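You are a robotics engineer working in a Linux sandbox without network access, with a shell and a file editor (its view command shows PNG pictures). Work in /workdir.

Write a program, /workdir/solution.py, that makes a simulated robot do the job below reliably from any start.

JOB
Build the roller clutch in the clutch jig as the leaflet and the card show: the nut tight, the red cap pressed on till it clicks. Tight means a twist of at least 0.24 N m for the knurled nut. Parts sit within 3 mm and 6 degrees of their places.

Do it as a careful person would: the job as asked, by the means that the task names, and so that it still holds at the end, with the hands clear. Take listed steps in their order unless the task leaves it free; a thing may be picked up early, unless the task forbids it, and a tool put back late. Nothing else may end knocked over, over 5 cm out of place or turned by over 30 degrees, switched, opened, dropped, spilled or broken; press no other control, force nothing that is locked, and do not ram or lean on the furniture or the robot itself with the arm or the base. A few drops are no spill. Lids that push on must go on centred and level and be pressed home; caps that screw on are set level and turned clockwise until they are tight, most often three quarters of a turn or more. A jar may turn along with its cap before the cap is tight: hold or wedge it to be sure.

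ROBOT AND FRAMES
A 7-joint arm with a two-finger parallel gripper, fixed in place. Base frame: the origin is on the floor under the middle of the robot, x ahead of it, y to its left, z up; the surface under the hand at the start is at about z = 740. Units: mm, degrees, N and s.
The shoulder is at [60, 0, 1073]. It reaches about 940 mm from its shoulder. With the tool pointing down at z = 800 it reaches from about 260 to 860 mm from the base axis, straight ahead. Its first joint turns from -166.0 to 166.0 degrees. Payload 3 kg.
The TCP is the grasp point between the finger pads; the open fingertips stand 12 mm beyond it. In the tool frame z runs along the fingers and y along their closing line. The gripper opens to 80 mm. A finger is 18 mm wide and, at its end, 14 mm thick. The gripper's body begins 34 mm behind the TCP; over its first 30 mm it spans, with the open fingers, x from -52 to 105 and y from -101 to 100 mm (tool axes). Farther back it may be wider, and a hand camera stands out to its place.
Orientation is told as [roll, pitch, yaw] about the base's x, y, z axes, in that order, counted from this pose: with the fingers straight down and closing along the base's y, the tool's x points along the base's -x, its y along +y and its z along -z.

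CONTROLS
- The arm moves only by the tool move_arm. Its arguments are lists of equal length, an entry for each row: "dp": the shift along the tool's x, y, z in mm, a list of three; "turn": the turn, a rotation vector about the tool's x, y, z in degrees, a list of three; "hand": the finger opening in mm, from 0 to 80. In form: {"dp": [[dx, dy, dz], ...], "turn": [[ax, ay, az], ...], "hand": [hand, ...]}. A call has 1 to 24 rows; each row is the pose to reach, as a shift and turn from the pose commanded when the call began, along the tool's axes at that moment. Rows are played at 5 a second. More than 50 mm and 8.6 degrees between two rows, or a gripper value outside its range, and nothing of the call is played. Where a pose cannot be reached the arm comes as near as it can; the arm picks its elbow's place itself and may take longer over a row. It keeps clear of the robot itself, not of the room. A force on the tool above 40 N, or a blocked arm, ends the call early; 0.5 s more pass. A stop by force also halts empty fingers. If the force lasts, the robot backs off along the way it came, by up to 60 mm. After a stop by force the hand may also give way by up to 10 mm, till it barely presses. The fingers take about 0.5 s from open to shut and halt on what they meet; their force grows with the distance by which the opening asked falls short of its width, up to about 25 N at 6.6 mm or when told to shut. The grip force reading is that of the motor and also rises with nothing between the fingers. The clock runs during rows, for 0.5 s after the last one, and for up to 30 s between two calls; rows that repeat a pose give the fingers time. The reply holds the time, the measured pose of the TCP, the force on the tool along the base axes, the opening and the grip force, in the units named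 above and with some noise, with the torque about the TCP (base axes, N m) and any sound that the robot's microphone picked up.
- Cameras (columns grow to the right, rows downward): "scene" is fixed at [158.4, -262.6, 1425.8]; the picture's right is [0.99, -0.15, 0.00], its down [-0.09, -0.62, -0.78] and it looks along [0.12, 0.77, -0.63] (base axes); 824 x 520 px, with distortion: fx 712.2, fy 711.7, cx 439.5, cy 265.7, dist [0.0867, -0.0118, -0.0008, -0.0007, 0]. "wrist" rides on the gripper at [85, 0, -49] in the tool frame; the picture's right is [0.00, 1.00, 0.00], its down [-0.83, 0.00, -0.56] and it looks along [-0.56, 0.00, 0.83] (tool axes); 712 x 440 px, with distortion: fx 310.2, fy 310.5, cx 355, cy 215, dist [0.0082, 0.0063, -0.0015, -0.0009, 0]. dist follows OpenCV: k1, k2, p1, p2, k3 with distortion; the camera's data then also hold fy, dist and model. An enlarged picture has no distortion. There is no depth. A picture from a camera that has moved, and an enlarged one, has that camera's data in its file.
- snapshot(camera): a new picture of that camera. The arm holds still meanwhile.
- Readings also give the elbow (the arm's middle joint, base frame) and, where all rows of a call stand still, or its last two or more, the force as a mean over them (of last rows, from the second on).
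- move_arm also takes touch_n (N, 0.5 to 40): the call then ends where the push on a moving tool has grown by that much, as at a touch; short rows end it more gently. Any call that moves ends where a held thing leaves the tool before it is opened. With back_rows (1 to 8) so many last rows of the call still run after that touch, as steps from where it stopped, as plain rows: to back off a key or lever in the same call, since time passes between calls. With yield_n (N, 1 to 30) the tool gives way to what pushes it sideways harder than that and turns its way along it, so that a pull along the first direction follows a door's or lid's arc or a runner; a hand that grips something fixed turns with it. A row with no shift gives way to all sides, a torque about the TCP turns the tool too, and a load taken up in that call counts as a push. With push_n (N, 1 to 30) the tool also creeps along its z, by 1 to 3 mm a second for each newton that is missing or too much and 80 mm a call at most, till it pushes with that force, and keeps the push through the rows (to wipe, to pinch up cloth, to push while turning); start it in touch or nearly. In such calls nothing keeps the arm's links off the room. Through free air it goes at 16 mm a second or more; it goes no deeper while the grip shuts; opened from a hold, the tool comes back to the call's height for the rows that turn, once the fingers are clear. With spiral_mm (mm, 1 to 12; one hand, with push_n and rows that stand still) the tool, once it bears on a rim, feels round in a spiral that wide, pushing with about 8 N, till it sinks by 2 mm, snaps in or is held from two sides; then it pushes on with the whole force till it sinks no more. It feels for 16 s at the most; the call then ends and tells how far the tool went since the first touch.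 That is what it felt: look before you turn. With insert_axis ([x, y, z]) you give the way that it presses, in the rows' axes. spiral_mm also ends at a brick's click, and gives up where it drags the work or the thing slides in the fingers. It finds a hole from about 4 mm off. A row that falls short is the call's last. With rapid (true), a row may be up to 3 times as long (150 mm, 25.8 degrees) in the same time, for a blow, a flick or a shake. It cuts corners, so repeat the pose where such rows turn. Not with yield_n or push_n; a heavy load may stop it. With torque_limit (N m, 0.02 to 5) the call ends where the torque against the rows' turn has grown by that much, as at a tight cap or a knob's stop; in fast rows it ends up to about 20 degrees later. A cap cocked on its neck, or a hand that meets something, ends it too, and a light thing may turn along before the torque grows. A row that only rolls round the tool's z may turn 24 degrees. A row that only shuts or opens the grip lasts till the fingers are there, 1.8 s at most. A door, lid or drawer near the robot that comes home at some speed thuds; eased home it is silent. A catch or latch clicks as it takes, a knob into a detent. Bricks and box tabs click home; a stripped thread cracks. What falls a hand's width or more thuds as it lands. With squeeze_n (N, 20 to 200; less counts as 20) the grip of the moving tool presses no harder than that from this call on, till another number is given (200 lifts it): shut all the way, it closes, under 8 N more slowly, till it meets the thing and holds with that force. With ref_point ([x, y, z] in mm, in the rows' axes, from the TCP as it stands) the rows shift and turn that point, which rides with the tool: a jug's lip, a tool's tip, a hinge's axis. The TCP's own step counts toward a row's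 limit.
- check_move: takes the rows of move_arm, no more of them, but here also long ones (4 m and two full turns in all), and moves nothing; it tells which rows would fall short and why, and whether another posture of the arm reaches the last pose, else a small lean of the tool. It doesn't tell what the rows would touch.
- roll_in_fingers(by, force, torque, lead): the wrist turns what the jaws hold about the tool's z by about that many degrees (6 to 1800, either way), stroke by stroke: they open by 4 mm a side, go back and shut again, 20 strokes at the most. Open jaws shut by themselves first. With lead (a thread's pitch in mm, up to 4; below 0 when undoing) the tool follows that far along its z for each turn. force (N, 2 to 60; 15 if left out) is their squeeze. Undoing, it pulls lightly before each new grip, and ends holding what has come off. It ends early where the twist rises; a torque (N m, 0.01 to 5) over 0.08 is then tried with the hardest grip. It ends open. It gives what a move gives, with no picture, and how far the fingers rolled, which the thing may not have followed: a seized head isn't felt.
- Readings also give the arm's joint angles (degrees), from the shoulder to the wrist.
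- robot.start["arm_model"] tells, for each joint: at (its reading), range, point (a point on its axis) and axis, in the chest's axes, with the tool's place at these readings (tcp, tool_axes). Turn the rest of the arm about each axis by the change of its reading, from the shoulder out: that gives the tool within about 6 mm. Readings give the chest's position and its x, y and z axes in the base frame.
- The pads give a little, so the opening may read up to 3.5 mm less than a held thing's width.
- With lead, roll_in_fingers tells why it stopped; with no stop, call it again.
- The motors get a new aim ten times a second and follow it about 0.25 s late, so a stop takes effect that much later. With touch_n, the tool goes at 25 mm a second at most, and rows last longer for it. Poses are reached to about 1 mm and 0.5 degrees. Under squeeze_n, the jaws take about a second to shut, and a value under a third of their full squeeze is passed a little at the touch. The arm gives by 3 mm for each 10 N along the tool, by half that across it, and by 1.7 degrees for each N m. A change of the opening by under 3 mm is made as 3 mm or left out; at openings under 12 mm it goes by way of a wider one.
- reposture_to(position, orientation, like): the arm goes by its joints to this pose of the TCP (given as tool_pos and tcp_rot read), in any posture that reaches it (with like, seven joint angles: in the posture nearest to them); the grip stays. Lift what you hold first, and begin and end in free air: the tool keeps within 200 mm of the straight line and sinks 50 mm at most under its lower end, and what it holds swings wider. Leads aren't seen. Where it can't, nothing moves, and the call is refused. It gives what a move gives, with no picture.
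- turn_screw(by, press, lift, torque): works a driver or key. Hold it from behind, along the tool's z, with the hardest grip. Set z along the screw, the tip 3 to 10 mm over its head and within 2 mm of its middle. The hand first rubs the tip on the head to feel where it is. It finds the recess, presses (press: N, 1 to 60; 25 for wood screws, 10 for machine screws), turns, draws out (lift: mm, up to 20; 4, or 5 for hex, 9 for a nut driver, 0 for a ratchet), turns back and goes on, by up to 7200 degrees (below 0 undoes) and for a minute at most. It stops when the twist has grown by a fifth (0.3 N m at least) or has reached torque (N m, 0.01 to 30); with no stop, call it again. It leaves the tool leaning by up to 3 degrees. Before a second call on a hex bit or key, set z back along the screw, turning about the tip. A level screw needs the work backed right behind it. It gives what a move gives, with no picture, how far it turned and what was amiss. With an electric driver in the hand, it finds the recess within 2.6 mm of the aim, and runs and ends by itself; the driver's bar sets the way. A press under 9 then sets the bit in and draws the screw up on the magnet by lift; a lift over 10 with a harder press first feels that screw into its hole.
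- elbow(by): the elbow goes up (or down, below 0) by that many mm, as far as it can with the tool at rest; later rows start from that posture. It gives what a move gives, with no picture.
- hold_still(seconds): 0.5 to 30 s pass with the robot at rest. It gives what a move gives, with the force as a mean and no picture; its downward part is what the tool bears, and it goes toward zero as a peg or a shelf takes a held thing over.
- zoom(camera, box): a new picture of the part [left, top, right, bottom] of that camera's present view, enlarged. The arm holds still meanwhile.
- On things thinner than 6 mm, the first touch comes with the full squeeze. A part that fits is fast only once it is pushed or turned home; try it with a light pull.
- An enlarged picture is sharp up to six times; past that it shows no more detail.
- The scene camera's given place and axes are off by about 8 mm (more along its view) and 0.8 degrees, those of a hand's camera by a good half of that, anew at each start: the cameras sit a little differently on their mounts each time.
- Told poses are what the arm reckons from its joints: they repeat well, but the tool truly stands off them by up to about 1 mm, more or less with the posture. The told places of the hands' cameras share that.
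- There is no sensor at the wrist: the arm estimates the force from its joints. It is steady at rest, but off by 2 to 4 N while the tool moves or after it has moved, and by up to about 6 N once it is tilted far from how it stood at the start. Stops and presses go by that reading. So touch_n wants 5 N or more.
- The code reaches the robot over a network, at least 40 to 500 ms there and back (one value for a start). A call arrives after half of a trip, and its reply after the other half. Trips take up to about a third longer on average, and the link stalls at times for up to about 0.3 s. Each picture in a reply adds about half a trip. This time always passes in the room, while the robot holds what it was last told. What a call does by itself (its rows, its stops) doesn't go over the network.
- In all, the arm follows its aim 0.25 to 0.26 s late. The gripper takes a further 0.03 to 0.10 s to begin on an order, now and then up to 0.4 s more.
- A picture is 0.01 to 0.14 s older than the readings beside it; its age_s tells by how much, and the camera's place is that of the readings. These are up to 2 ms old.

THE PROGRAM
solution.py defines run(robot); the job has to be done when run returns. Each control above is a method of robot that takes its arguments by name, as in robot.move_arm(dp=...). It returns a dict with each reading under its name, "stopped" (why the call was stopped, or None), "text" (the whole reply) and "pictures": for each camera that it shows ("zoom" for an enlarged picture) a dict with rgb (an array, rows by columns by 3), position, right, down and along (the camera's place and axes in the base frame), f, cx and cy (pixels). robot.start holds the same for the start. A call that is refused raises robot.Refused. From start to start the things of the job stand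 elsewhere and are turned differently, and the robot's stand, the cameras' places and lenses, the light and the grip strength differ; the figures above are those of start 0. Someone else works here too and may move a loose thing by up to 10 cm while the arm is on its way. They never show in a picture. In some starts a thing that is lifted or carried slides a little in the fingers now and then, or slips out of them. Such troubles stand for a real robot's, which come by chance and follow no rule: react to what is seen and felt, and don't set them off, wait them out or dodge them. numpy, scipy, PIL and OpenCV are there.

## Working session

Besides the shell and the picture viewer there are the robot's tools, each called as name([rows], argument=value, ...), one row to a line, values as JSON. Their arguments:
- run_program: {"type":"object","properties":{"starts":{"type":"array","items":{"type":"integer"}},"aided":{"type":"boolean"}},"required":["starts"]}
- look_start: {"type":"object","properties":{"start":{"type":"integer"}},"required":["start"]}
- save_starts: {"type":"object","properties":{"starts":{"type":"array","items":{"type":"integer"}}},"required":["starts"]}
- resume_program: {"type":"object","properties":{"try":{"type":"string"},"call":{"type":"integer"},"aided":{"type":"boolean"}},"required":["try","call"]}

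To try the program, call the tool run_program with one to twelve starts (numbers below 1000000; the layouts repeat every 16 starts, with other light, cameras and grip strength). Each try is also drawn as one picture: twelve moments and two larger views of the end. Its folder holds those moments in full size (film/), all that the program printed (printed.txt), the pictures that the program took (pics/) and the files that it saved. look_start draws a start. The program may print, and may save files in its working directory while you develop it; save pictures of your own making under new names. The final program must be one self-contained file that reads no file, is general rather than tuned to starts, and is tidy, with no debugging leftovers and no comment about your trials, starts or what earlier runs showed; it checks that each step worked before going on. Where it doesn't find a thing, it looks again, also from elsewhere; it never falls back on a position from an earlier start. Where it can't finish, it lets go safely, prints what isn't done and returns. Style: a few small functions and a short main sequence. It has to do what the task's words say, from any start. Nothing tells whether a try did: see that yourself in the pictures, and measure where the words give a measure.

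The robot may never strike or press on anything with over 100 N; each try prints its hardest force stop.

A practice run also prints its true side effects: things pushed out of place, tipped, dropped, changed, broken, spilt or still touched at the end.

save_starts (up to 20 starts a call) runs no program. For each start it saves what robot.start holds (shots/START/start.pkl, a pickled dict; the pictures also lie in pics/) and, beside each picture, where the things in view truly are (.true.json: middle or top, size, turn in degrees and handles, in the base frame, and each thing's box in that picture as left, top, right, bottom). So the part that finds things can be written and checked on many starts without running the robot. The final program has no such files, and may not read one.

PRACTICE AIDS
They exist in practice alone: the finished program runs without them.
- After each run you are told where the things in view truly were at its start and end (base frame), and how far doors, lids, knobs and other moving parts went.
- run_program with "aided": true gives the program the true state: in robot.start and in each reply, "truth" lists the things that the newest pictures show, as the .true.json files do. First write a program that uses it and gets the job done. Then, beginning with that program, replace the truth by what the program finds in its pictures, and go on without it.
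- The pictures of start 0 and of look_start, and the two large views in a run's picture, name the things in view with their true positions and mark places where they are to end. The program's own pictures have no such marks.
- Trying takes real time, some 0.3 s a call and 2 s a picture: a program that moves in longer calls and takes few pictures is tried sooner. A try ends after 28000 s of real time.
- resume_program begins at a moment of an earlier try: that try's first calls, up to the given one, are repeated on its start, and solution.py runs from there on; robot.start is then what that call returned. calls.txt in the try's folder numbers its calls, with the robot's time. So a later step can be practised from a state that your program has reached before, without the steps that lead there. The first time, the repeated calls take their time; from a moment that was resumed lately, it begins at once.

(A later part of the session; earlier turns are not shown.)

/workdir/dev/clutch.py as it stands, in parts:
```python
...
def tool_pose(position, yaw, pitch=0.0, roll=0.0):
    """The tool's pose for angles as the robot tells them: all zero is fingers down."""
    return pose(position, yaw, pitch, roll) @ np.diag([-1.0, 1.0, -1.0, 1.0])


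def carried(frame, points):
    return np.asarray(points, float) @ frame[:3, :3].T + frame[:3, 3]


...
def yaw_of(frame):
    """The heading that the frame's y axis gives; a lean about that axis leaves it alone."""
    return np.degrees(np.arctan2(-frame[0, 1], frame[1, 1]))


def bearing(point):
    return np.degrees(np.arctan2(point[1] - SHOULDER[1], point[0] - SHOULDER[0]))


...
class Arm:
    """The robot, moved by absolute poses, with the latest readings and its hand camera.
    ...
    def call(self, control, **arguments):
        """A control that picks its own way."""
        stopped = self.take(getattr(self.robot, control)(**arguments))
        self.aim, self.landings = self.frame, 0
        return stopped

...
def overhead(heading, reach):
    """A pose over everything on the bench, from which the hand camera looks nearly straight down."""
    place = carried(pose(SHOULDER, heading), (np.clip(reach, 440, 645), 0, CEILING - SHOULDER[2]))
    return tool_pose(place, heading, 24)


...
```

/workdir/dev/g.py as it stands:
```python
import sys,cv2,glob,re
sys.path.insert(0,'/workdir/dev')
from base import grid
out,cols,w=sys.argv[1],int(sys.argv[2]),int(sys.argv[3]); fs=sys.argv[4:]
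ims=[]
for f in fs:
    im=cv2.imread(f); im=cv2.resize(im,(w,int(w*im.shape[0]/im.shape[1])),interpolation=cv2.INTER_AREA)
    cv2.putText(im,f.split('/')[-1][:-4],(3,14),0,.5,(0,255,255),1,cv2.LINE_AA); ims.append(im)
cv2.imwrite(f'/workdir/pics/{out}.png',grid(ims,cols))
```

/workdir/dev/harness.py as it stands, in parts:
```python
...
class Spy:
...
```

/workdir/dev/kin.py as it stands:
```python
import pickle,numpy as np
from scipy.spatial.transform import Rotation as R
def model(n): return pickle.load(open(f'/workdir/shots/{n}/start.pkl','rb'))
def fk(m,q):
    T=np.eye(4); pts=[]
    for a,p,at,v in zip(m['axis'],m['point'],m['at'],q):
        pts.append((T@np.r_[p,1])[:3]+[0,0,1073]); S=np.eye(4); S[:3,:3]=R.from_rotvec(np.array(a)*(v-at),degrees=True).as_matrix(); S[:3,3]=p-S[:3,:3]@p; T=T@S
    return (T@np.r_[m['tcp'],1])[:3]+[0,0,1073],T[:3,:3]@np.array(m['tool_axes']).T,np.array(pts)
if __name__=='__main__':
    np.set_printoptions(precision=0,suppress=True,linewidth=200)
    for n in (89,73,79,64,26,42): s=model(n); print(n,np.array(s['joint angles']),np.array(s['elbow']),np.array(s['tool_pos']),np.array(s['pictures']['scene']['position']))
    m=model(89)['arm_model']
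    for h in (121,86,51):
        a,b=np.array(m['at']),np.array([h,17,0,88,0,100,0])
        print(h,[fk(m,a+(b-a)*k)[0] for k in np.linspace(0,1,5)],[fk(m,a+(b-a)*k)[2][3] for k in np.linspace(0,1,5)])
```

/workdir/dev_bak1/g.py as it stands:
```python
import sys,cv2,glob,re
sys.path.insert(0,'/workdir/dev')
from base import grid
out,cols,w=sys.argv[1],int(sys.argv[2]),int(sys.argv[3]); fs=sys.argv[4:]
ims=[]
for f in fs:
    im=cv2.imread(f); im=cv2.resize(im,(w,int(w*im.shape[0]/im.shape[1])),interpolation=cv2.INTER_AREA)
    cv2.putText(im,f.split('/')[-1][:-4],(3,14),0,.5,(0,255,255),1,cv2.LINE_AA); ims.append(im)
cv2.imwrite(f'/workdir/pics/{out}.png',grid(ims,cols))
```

run_program(starts=[89], aided=true)

```text
start 89: the program ran to its end; ended at 8 s after 12 calls; force stops 0; side effects: none; picture: runs/053_start89/film.png
truly, at the start (base frame, mm): clutch shaft middle [29.0, 557.0, 780.0], turned 165.0 degrees; bronze bush middle [158.0, 496.0, 744.0], turned 58.0 degrees; clutch drum middle [94.0, 829.0, 755.0], turned 132.0 degrees; cam star middle [131.0, 711.0, 750.0], turned 46.0 degrees; rubber spring middle [424.0, 337.0, 750.0], turned 114.0 degrees; steel roller middle [157.0, 427.0, 750.0], turned -35.0 degrees; rubber spring middle [359.0, 615.0, 750.0], turned -130.0 degrees; steel roller middle [328.0, 484.0, 750.0], turned -46.0 degrees; rubber spring middle [433.0, 515.0, 750.0], turned -92.0 degrees; steel roller middle [290.0, 660.0, 750.0], turned 86.0 degrees; rubber spring middle [245.0, 514.0, 750.0], turned 180.0 degrees; steel roller middle [359.0, 546.0, 750.0], turned -22.0 degrees; clutch cover middle [232.0, 784.0, 746.0], turned -134.0 degrees; knurled nut middle [305.0, 397.0, 745.0], turned 109.0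 degrees; thread cap middle [332.0, 578.0, 747.0], turned 158.0 degrees
truly, at the end (base frame, mm): clutch shaft middle [29.0, 557.0, 780.0], turned 165.0 degrees; bronze bush middle [158.0, 496.0, 744.0], turned 58.0 degrees; clutch drum middle [94.0, 829.0, 755.0], turned 132.0 degrees; cam star middle [131.0, 711.0, 750.0], turned 46.0 degrees; rubber spring middle [424.0, 337.0, 750.0], turned 114.0 degrees; steel roller middle [157.0, 427.0, 750.0], turned -35.0 degrees; rubber spring middle [359.0, 615.0, 750.0], turned -130.0 degrees; steel roller middle [328.0, 484.0, 750.0], turned -46.0 degrees; rubber spring middle [433.0, 515.0, 750.0], turned -92.0 degrees; steel roller middle [290.0, 660.0, 750.0], turned 86.0 degrees; rubber spring middle [245.0, 514.0, 750.0], turned 180.0 degrees; steel roller middle [359.0, 546.0, 750.0], turned -22.0 degrees; clutch cover middle [232.0, 784.0, 746.0], turned -134.0 degrees; knurled nut middle [305.0, 397.0, 745.0], turned 109.0 degrees; thread cap middle [332.0, 578.0, 747.0], turned 158.0 degrees
z1093 r426 would fall short: row 3, 4,  | z1093 r500 would fall short: row 4, 5,  | z1000 r426 would fall short: row 4, 5,  | z1000 r500 would fall short: row 5, 6,  | z930 r426 would fall short: row 4, 5,  | z930 r500 would fall short: row 5, 6,  | 
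1040 ([54, -40, 61, 141, 38, 67, 91], [-100.0, -100.0, 1339.0])
refused
990 ([50, -40, 70, 144, 44, 61, 88], [-117.0, -89.0, 1332.0])
refused
940 ([42, -44, 80, 146, 54, 58, 83], [-150.0, -79.0, 1310.0])
refused
```

```bash
cd /workdir; cat > solution.py <<'E'
import sys; sys.path.insert(0,'/workdir/dev')
from harness import *
import clutch as C, kin
from scipy.spatial.transform import Rotation as R
def run(robot):
    spy=Spy(robot); arm=C.Arm(spy); S=robot.start; m=S['arm_model']
    J=lambda: (np.round(arm.reply['joint angles']).astype(int).tolist(),np.round(arm.reply['elbow']).tolist(),np.round(arm.reply['tool_pos']).tolist())
    def go(q):
        p,A,_=kin.fk(m,q); ori=R.from_matrix(A@np.diag([-1,1,-1])).as_euler('xyz',degrees=True)
        try: arm.call('reposture_to',position=p.tolist(),orientation=ori.tolist(),like=[float(v) for v in q]); print('ok',*J()); return True
        except robot.Refused as e: print('refused',np.round(q).tolist(),np.round(p).tolist())
    q=np.array(S['joint angles']); h=q[0]
    for k in (1,0.5,0.25,0.25,0.5,1):
        q=np.array(arm.reply['joint angles']); goal=q*(1,1,0,1,0,1,1)
        if go(q+k*(goal-q)) and k==1: break
    go([h,17,0,88,0,100,0])
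E
```

```text
(no output)
```

run_program(starts=[89], aided=true)

```text
start 89: the program ran to its end; ended at 3 s after 7 calls; force stops 0; side effects: none; picture: runs/054_start89/film.png
truly, at the start (base frame, mm): clutch shaft middle [29.0, 557.0, 780.0], turned 165.0 degrees; bronze bush middle [158.0, 496.0, 744.0], turned 58.0 degrees; clutch drum middle [94.0, 829.0, 755.0], turned 132.0 degrees; cam star middle [131.0, 711.0, 750.0], turned 46.0 degrees; rubber spring middle [424.0, 337.0, 750.0], turned 114.0 degrees; steel roller middle [157.0, 427.0, 750.0], turned -35.0 degrees; rubber spring middle [359.0, 615.0, 750.0], turned -130.0 degrees; steel roller middle [328.0, 484.0, 750.0], turned -46.0 degrees; rubber spring middle [433.0, 515.0, 750.0], turned -92.0 degrees; steel roller middle [290.0, 660.0, 750.0], turned 86.0 degrees; rubber spring middle [245.0, 514.0, 750.0], turned 180.0 degrees; steel roller middle [359.0, 546.0, 750.0], turned -22.0 degrees; clutch cover middle [232.0, 784.0, 746.0], turned -134.0 degrees; knurled nut middle [305.0, 397.0, 745.0], turned 109.0 degrees; thread cap middle [332.0, 578.0, 747.0], turned 158.0 degrees
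truly, at the end (base frame, mm): clutch shaft middle [29.0, 557.0, 780.0], turned 165.0 degrees; bronze bush middle [158.0, 496.0, 744.0], turned 58.0 degrees; clutch drum middle [94.0, 829.0, 755.0], turned 132.0 degrees; cam star middle [131.0, 711.0, 750.0], turned 46.0 degrees; rubber spring middle [424.0, 337.0, 750.0], turned 114.0 degrees; steel roller middle [157.0, 427.0, 750.0], turned -35.0 degrees; rubber spring middle [359.0, 615.0, 750.0], turned -130.0 degrees; steel roller middle [328.0, 484.0, 750.0], turned -46.0 degrees; rubber spring middle [433.0, 515.0, 750.0], turned -92.0 degrees; steel roller middle [290.0, 660.0, 750.0], turned 86.0 degrees; rubber spring middle [245.0, 514.0, 750.0], turned 180.0 degrees; steel roller middle [359.0, 546.0, 750.0], turned -22.0 degrees; clutch cover middle [232.0, 784.0, 746.0], turned -134.0 degrees; knurled nut middle [305.0, 397.0, 745.0], turned 109.0 degrees; thread cap middle [332.0, 578.0, 747.0], turned 158.0 degrees
refused [56.0, -43.0, 0.0, 136.0, 0.0, 74.0, 92.0] [265.0, 300.0, 1235.0]
refused [56.0, -43.0, 28.0, 136.0, 18.0, 74.0, 92.0] [51.0, 386.0, 1197.0]
refused [56.0, -43.0, 42.0, 136.0, 27.0, 74.0, 92.0] [-59.0, 389.0, 1151.0]
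refused [56.0, -43.0, 42.0, 136.0, 27.0, 74.0, 92.0] [-59.0, 389.0, 1151.0]
refused [56.0, -43.0, 28.0, 136.0, 18.0, 74.0, 92.0] [51.0, 386.0, 1197.0]
refused [56.0, -43.0, 0.0, 136.0, 0.0, 74.0, 92.0] [265.0, 300.0, 1235.0]
refused [56.0, 17.0, 0.0, 88.0, 0.0, 100.0, 0.0] [374.0, 459.0, 1107.0]
```

```bash
cd /workdir; ls runs/050_start89/film; python3 - <<'E'
import sys; sys.path.insert(0,'dev')
import clutch as C, numpy as np
T=C.tool_pose((-139.8,392.3,1150),116.8,24.2); eye=C.carried(T,(85,0,-49)); Rm=T[:3,:3]@np.array([[0,1,0],[-.83,0,-.56],[-.56,0,.83]]).T
for u,v in ((434,80),(490,0),(295,90)):
    d=Rm@np.array([(u-355)/310,(v-215)/310,1]); print([np.round(eye+d*(z-eye[2])/d[2]) for z in (0,300,600)])
E
python3 dev/g.py a 2 620 runs/042_start89/pics/000_wrist.png $(ls runs/042_start89/pics/*wrist.png | tail -1) $(ls runs/050_start89/film/* | tail -2)
```

```text
00_0s.png
01_0s.png
02_5s.png
03_5s.png
04_5s.png
05_10s.png
06_10s.png
07_16s.png
08_16s.png
09_16s.png
10_19s.png
11_19s.png
[array([-242.,  -60.,    0.]), array([-211.,   38.,  300.]), array([-180.,  136.,  600.])]
[array([-289., -388.,    0.]), array([-246., -210.,  300.]), array([-203.,  -32.,  600.])]
[array([207., 206.,   0.]), array([129., 239., 300.]), array([ 50., 272., 600.])]
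```

View /workdir/pics/a.png

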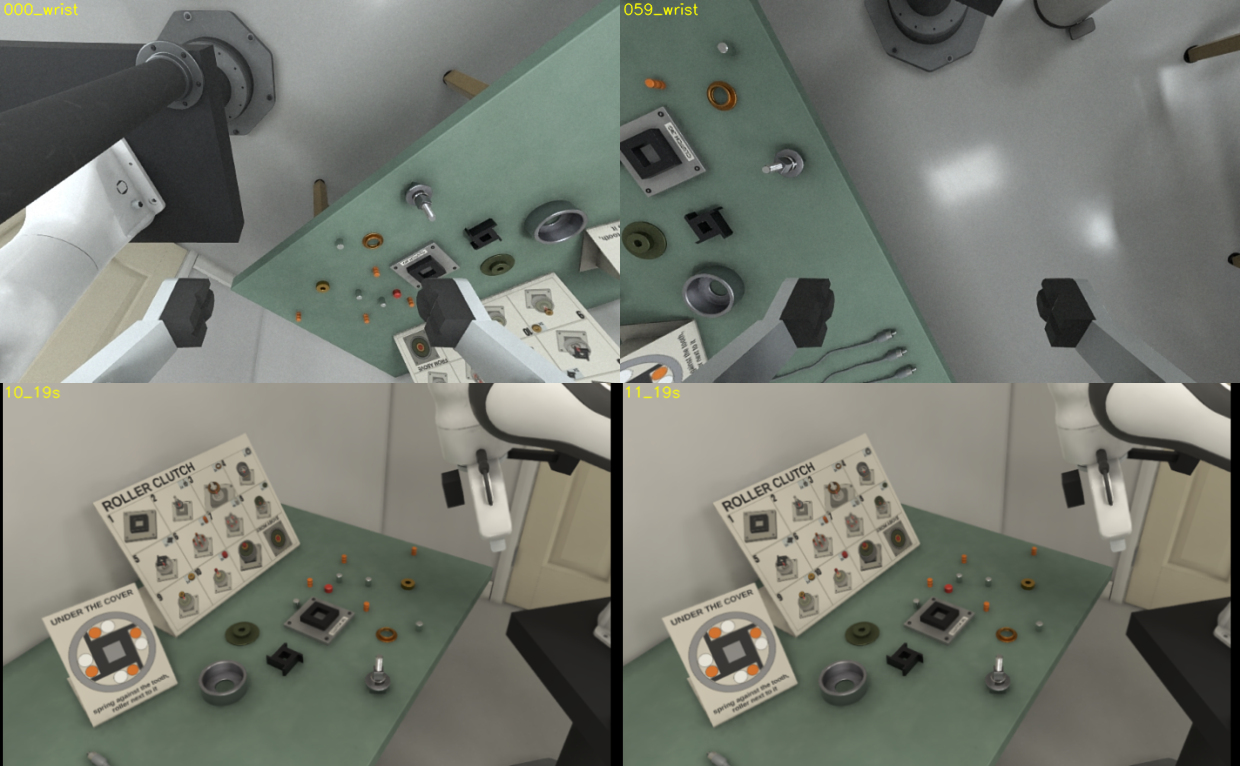

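```bash
cd /workdir; cat > solution.py <<'E'
import sys; sys.path.insert(0,'/workdir/dev')
from harness import *
import clutch as C
def run(robot):
    spy=Spy(robot); arm=C.Arm(spy); S=robot.start
    J=lambda: (np.round(arm.reply['joint angles']).astype(int).tolist(),np.round(arm.reply['elbow']).tolist(),np.round(arm.reply['tool_pos']).tolist())
    def rep(w,g,like=None):
        ori=[0,float(np.degrees(np.arcsin(g[2,0]))),float(C.yaw_of(g))]
        try: arm.call('reposture_to',position=g[:3,3].tolist(),orientation=ori,**({} if like is None else dict(like=[float(v) for v in like]))); print(w,*J()); return True
        except robot.Refused as e: print(w,'refused',str(e)[:22])
    h=C.bearing(arm.aim[:3,3])
    for turn in range(30,300,30):
        for yaw in (h+turn,):
            rep(turn,C.tool_pose(C.overhead(h+turn,0)[:3,3],yaw))
        if rep(' home',C.overhead(0,560),[0,17,0,88,0,100,0]): break
E
```

```text
(no output)
```

run_program(starts=[89], aided=true)

```text
start 89: the program ran to its end; ended at 13 s after 4 calls; force stops 0; side effects: none; picture: runs/055_start89/film.png
truly, at the start (base frame, mm): clutch shaft middle [29.0, 557.0, 780.0], turned 165.0 degrees; bronze bush middle [158.0, 496.0, 744.0], turned 58.0 degrees; clutch drum middle [94.0, 829.0, 755.0], turned 132.0 degrees; cam star middle [131.0, 711.0, 750.0], turned 46.0 degrees; rubber spring middle [424.0, 337.0, 750.0], turned 114.0 degrees; steel roller middle [157.0, 427.0, 750.0], turned -35.0 degrees; rubber spring middle [359.0, 615.0, 750.0], turned -130.0 degrees; steel roller middle [328.0, 484.0, 750.0], turned -46.0 degrees; rubber spring middle [433.0, 515.0, 750.0], turned -92.0 degrees; steel roller middle [290.0, 660.0, 750.0], turned 86.0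 degrees; rubber spring middle [245.0, 514.0, 750.0], turned 180.0 degrees; steel roller middle [359.0, 546.0, 750.0], turned -22.0 degrees; clutch cover middle [232.0, 784.0, 746.0], turned -134.0 degrees; knurled nut middle [305.0, 397.0, 745.0], turned 109.0 degrees; thread cap middle [332.0, 578.0, 747.0], turned 158.0 degrees
truly, at the end (base frame, mm): clutch shaft middle [29.0, 557.0, 780.0], turned 165.0 degrees; bronze bush middle [158.0, 496.0, 744.0], turned 58.0 degrees; clutch drum middle [94.0, 829.0, 755.0], turned 132.0 degrees; cam star middle [131.0, 711.0, 750.0], turned 46.0 degrees; rubber spring middle [424.0, 337.0, 750.0], turned 114.0 degrees; steel roller middle [157.0, 427.0, 750.0], turned -35.0 degrees; rubber spring middle [359.0, 615.0, 750.0], turned -130.0 degrees; steel roller middle [328.0, 484.0, 750.0], turned -46.0 degrees; rubber spring middle [433.0, 515.0, 750.0], turned -92.0 degrees; steel roller middle [290.0, 660.0, 750.0], turned 86.0 degrees; rubber spring middle [245.0, 514.0, 750.0], turned 180.0 degrees; steel roller middle [359.0, 546.0, 750.0], turned -22.0 degrees; clutch cover middle [232.0, 784.0, 746.0], turned -134.0 degrees; knurled nut middle [305.0, 397.0, 745.0], turned 109.0 degrees; thread cap middle [332.0, 578.0, 747.0], turned 158.0 degrees
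30 [135, -21, 15, 134, 6, 66, -5] [73.0, -43.0, 1396.0] [-326.0, 212.0, 1110.0]
 home refused it found no way there;
60 [102, -54, 61, 131, 45, 85, -37] [38.0, -243.0, 1290.0] [-380.0, -9.0, 1110.0]
 home [1, 17, -1, 88, 0, 99, 0] [231.0, 1.0, 1351.0] [620.0, -1.0, 1110.0]
```

```bash
cd /workdir; wc -l dev/p*.py; cat dev/p3_arm.py
```

```text
  250 dev/p1_shapes.py
  291 dev/p2_vision.py
  156 dev/p3_arm.py
   74 dev/p4_bench.py
   67 dev/p5_find_calib.py
  202 dev/p6_bench.py
  346 dev/p7_job.py
 1386 total

# ---------------------------------------------------------------- the arm

def way(start, target):
    """The shift and the rotation vector that lead from one pose to another, along the first's axes."""
    step = np.linalg.inv(start) @ target
    return np.r_[step[:3, 3], Rotation.from_matrix(step[:3, :3]).as_rotvec(degrees=True)]


def twist_of(frame):
    """The tool's heading from the arm's plane, counted within the range of the last joint."""
    return wrapped(yaw_of(frame) - bearing(frame[:3, 3]) - 45) + 45


def overreach(frame):
    """How far the wrist lies outside the distances from the shoulder at which the arm is at ease."""
    wrist = carried(frame, (0, 0, -210)) - SHOULDER
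    out = np.hypot(*wrist[:2])
    return max(0, np.hypot(out - 88, wrist[2]) - 675) + 0.2 * max(0, 320 - out)


def strain(frame):
    """A cost for a pose near the ends of the arm's reach or of its last joint."""
    twist = twist_of(frame)
    return overreach(frame) + 3 * max(0, abs(twist - 45) - 140) + 0.02 * abs(twist)


def swing(start, end, count=8):
    """Poses on the straight line between two, turning the way that the last joint allows."""
    turn = twist_of(end) - twist_of(start) + wrapped(bearing(end[:3, 3]) - bearing(start[:3, 3]))
    lean = way(start, pose(yaw=-turn) @ end)[3:]
    path = [pose(yaw=turn * k) @ nudged(start, np.r_[0, 0, 0, lean * k]) for k in np.linspace(0, 1, count + 1)]
    for frame, position in zip(path, np.linspace(start[:3, 3], end[:3, 3], count + 1)):
        frame[:3, 3] = position
    return path[1:]


class Arm:
    """The robot, moved by absolute poses, with the latest readings and its hand camera.

    frame is the measured pose of the tool. aim is the commanded one, from which rows count; the
    tool lands within a millimetre of it, so each landing in free air refines what is known of it.
    held is the part in the fingers, with its pose in the tool's frame and its width between them.
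    """

    def __init__(self, robot):
        self.robot, self.mount, self.heard = robot, np.zeros(6), []
        self.held, self.width = None, 0.0
        self.take(robot.start)
        self.aim, self.landings, self.hand = self.frame, 1, min(80.0, self.opening)
        self.lens = robot.start["pictures"]["wrist"]
        self.camera = np.linalg.inv(self.frame) @ self.picture(self.lens).told

    def take(self, reply):
        self.reply = reply
        self.frame = tool_pose(reply["tool_pos"], *reply["tcp_rot"][::-1])
        self.opening = reply["opening"]
        if reply.get("heard"):
            self.heard.append(str(reply["heard"]))
        return reply["stopped"] or ("out of reach" if "out of reach" in reply["text"] else None)

    def call(self, control, **arguments):
        """A control that picks its own way."""
        stopped = self.take(getattr(self.robot, control)(**arguments))
        self.aim, self.landings = self.frame, 0
        return stopped

    def move(self, *targets, hand=None, step=45.0, rest=0, **options):
        """Goes through the poses in rows of at most step mm. Returns why it stopped, or None."""
        self.hand = self.hand if hand is None else float(np.clip(hand, 0, 80))
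        path = [self.aim]
        for target in targets:
            start, change = path[-1], way(path[-1], target)
            count = int(max(np.linalg.norm(change[:3]) / step, np.linalg.norm(change[3:]) / 8)) + 1
            path += [nudged(start, change * (k + 1) / count) for k in range(count)]
        path += [path[-1]] * rest
        for first in range(0, len(path) - 1, 20):
            stopped = self.play(path[first:first + 21], options)
            if stopped:
                return stopped
        return None

    def play(self, path, options):
        rows = np.array([way(path[0], frame) for frame in path[1:]])
        stopped = self.take(self.robot.move_arm(dp=rows[:, :3].tolist(), turn=rows[:, 3:].tolist(),
                                                hand=[self.hand] * len(rows), **options))
        self.aim = path[-1]
        if stopped:
            line = [nudged(a, way(a, b) * k) for a, b in zip(path, path[1:]) for k in np.linspace(0, 1, 12)]
            self.aim = min(line, key=lambda frame: np.linalg.norm(way(frame, self.frame)))
        error = way(self.aim, self.frame)
        if np.linalg.norm(error[:3]) > 1.5 or np.linalg.norm(error[3:]) > 1:
            self.aim, self.landings = self.frame, 1
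        elif not options and np.linalg.norm(rows[-1]) > 3:
            self.landings = min(self.landings + 1, 12)
            self.aim = nudged(self.aim, error / self.landings)
        if self.held and (self.opening < 0.4 * self.width or "left the tool" in (stopped or "")):
            name, self.held = self.held.kind.name, None
            raise Dropped(f"the {name} slipped out of the fingers")
        return stopped

    def rise(self, height, **options):
        """Goes straight up to this height; where the arm cannot, it draws in and rises over everything."""
        if height > self.aim[2, 3] + 1 and self.move(raised(self.aim, height), **options):
            place = self.aim[:3, 3]
            self.move(tool_pose(overhead(bearing(place), apart(place, SHOULDER))[:3, 3], yaw_of(self.aim)))

    def hop(self, goal, **options):
        """Goes up, across and down to the goal."""
        self.rise(goal[2, 3], **options)
        return self.move(*swing(self.aim, raised(goal, self.aim[2, 3])), goal, rest=1, **options)

    def reaches(self, goal):
        path = swing(raised(self.aim, goal[2, 3]), raised(goal, self.aim[2, 3])) + [goal]
        rows = np.array([way(self.aim, frame) for frame in path])
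        return "would fall short" not in self.robot.check_move(
            dp=rows[:, :3].tolist(), turn=rows[:, 3:].tolist(), hand=[self.hand] * len(rows))

    def retreat(self):
        """Draws in, high over the bench, with the elbow over the shoulder."""
        heading = bearing(self.aim[:3, 3])
        self.hop(shifted(overhead(heading, 0), UP * 40))
        with contextlib.suppress(self.robot.Refused):
            self.call("reposture_to", position=self.reply["tool_pos"], orientation=self.reply["tcp_rot"],
                      like=[float(heading), 0, 0, 150, 0, 30, 0])

    def unwind(self):
        """Retreats if the elbow has wandered aside or the arm is at the end of its reach."""
        if abs(self.reply["joint angles"][2]) > 45 or overreach(self.aim) > 20:
            self.retreat()

    def grip(self, opening, **options):
        return self.move(hand=opening, rest=2, **options)

    def release(self, gap):
        """Opens the fingers by this much and forgets the held part."""
        self.held = None
        self.grip(self.width + gap)

    def picture(self, shot):
        return Picture(shot, self.mount, Fingers(self.frame, self.opening))

    def snapshot(self):
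        return self.picture(self.robot.snapshot(camera="wrist")["pictures"]["wrist"])

    def enlarged(self, box):
        return self.picture(self.robot.zoom(camera="wrist", box=[int(v) for v in box])["pictures"]["zoom"])

    def close_up(self, point, radius):
        """An enlarged picture of what lies within radius of the point."""
        view = self.picture(self.lens)
        view.told = self.frame @ self.camera
        view.remount(self.mount)
        half = view.size / 2 * np.clip(2 * radius * view.scale(point) / view.size[1], 1 / 6, 0.95)
        middle = np.clip(view.project(point), half, view.size - half)
        return self.enlarged([*(middle - half), *(middle + half)])
```

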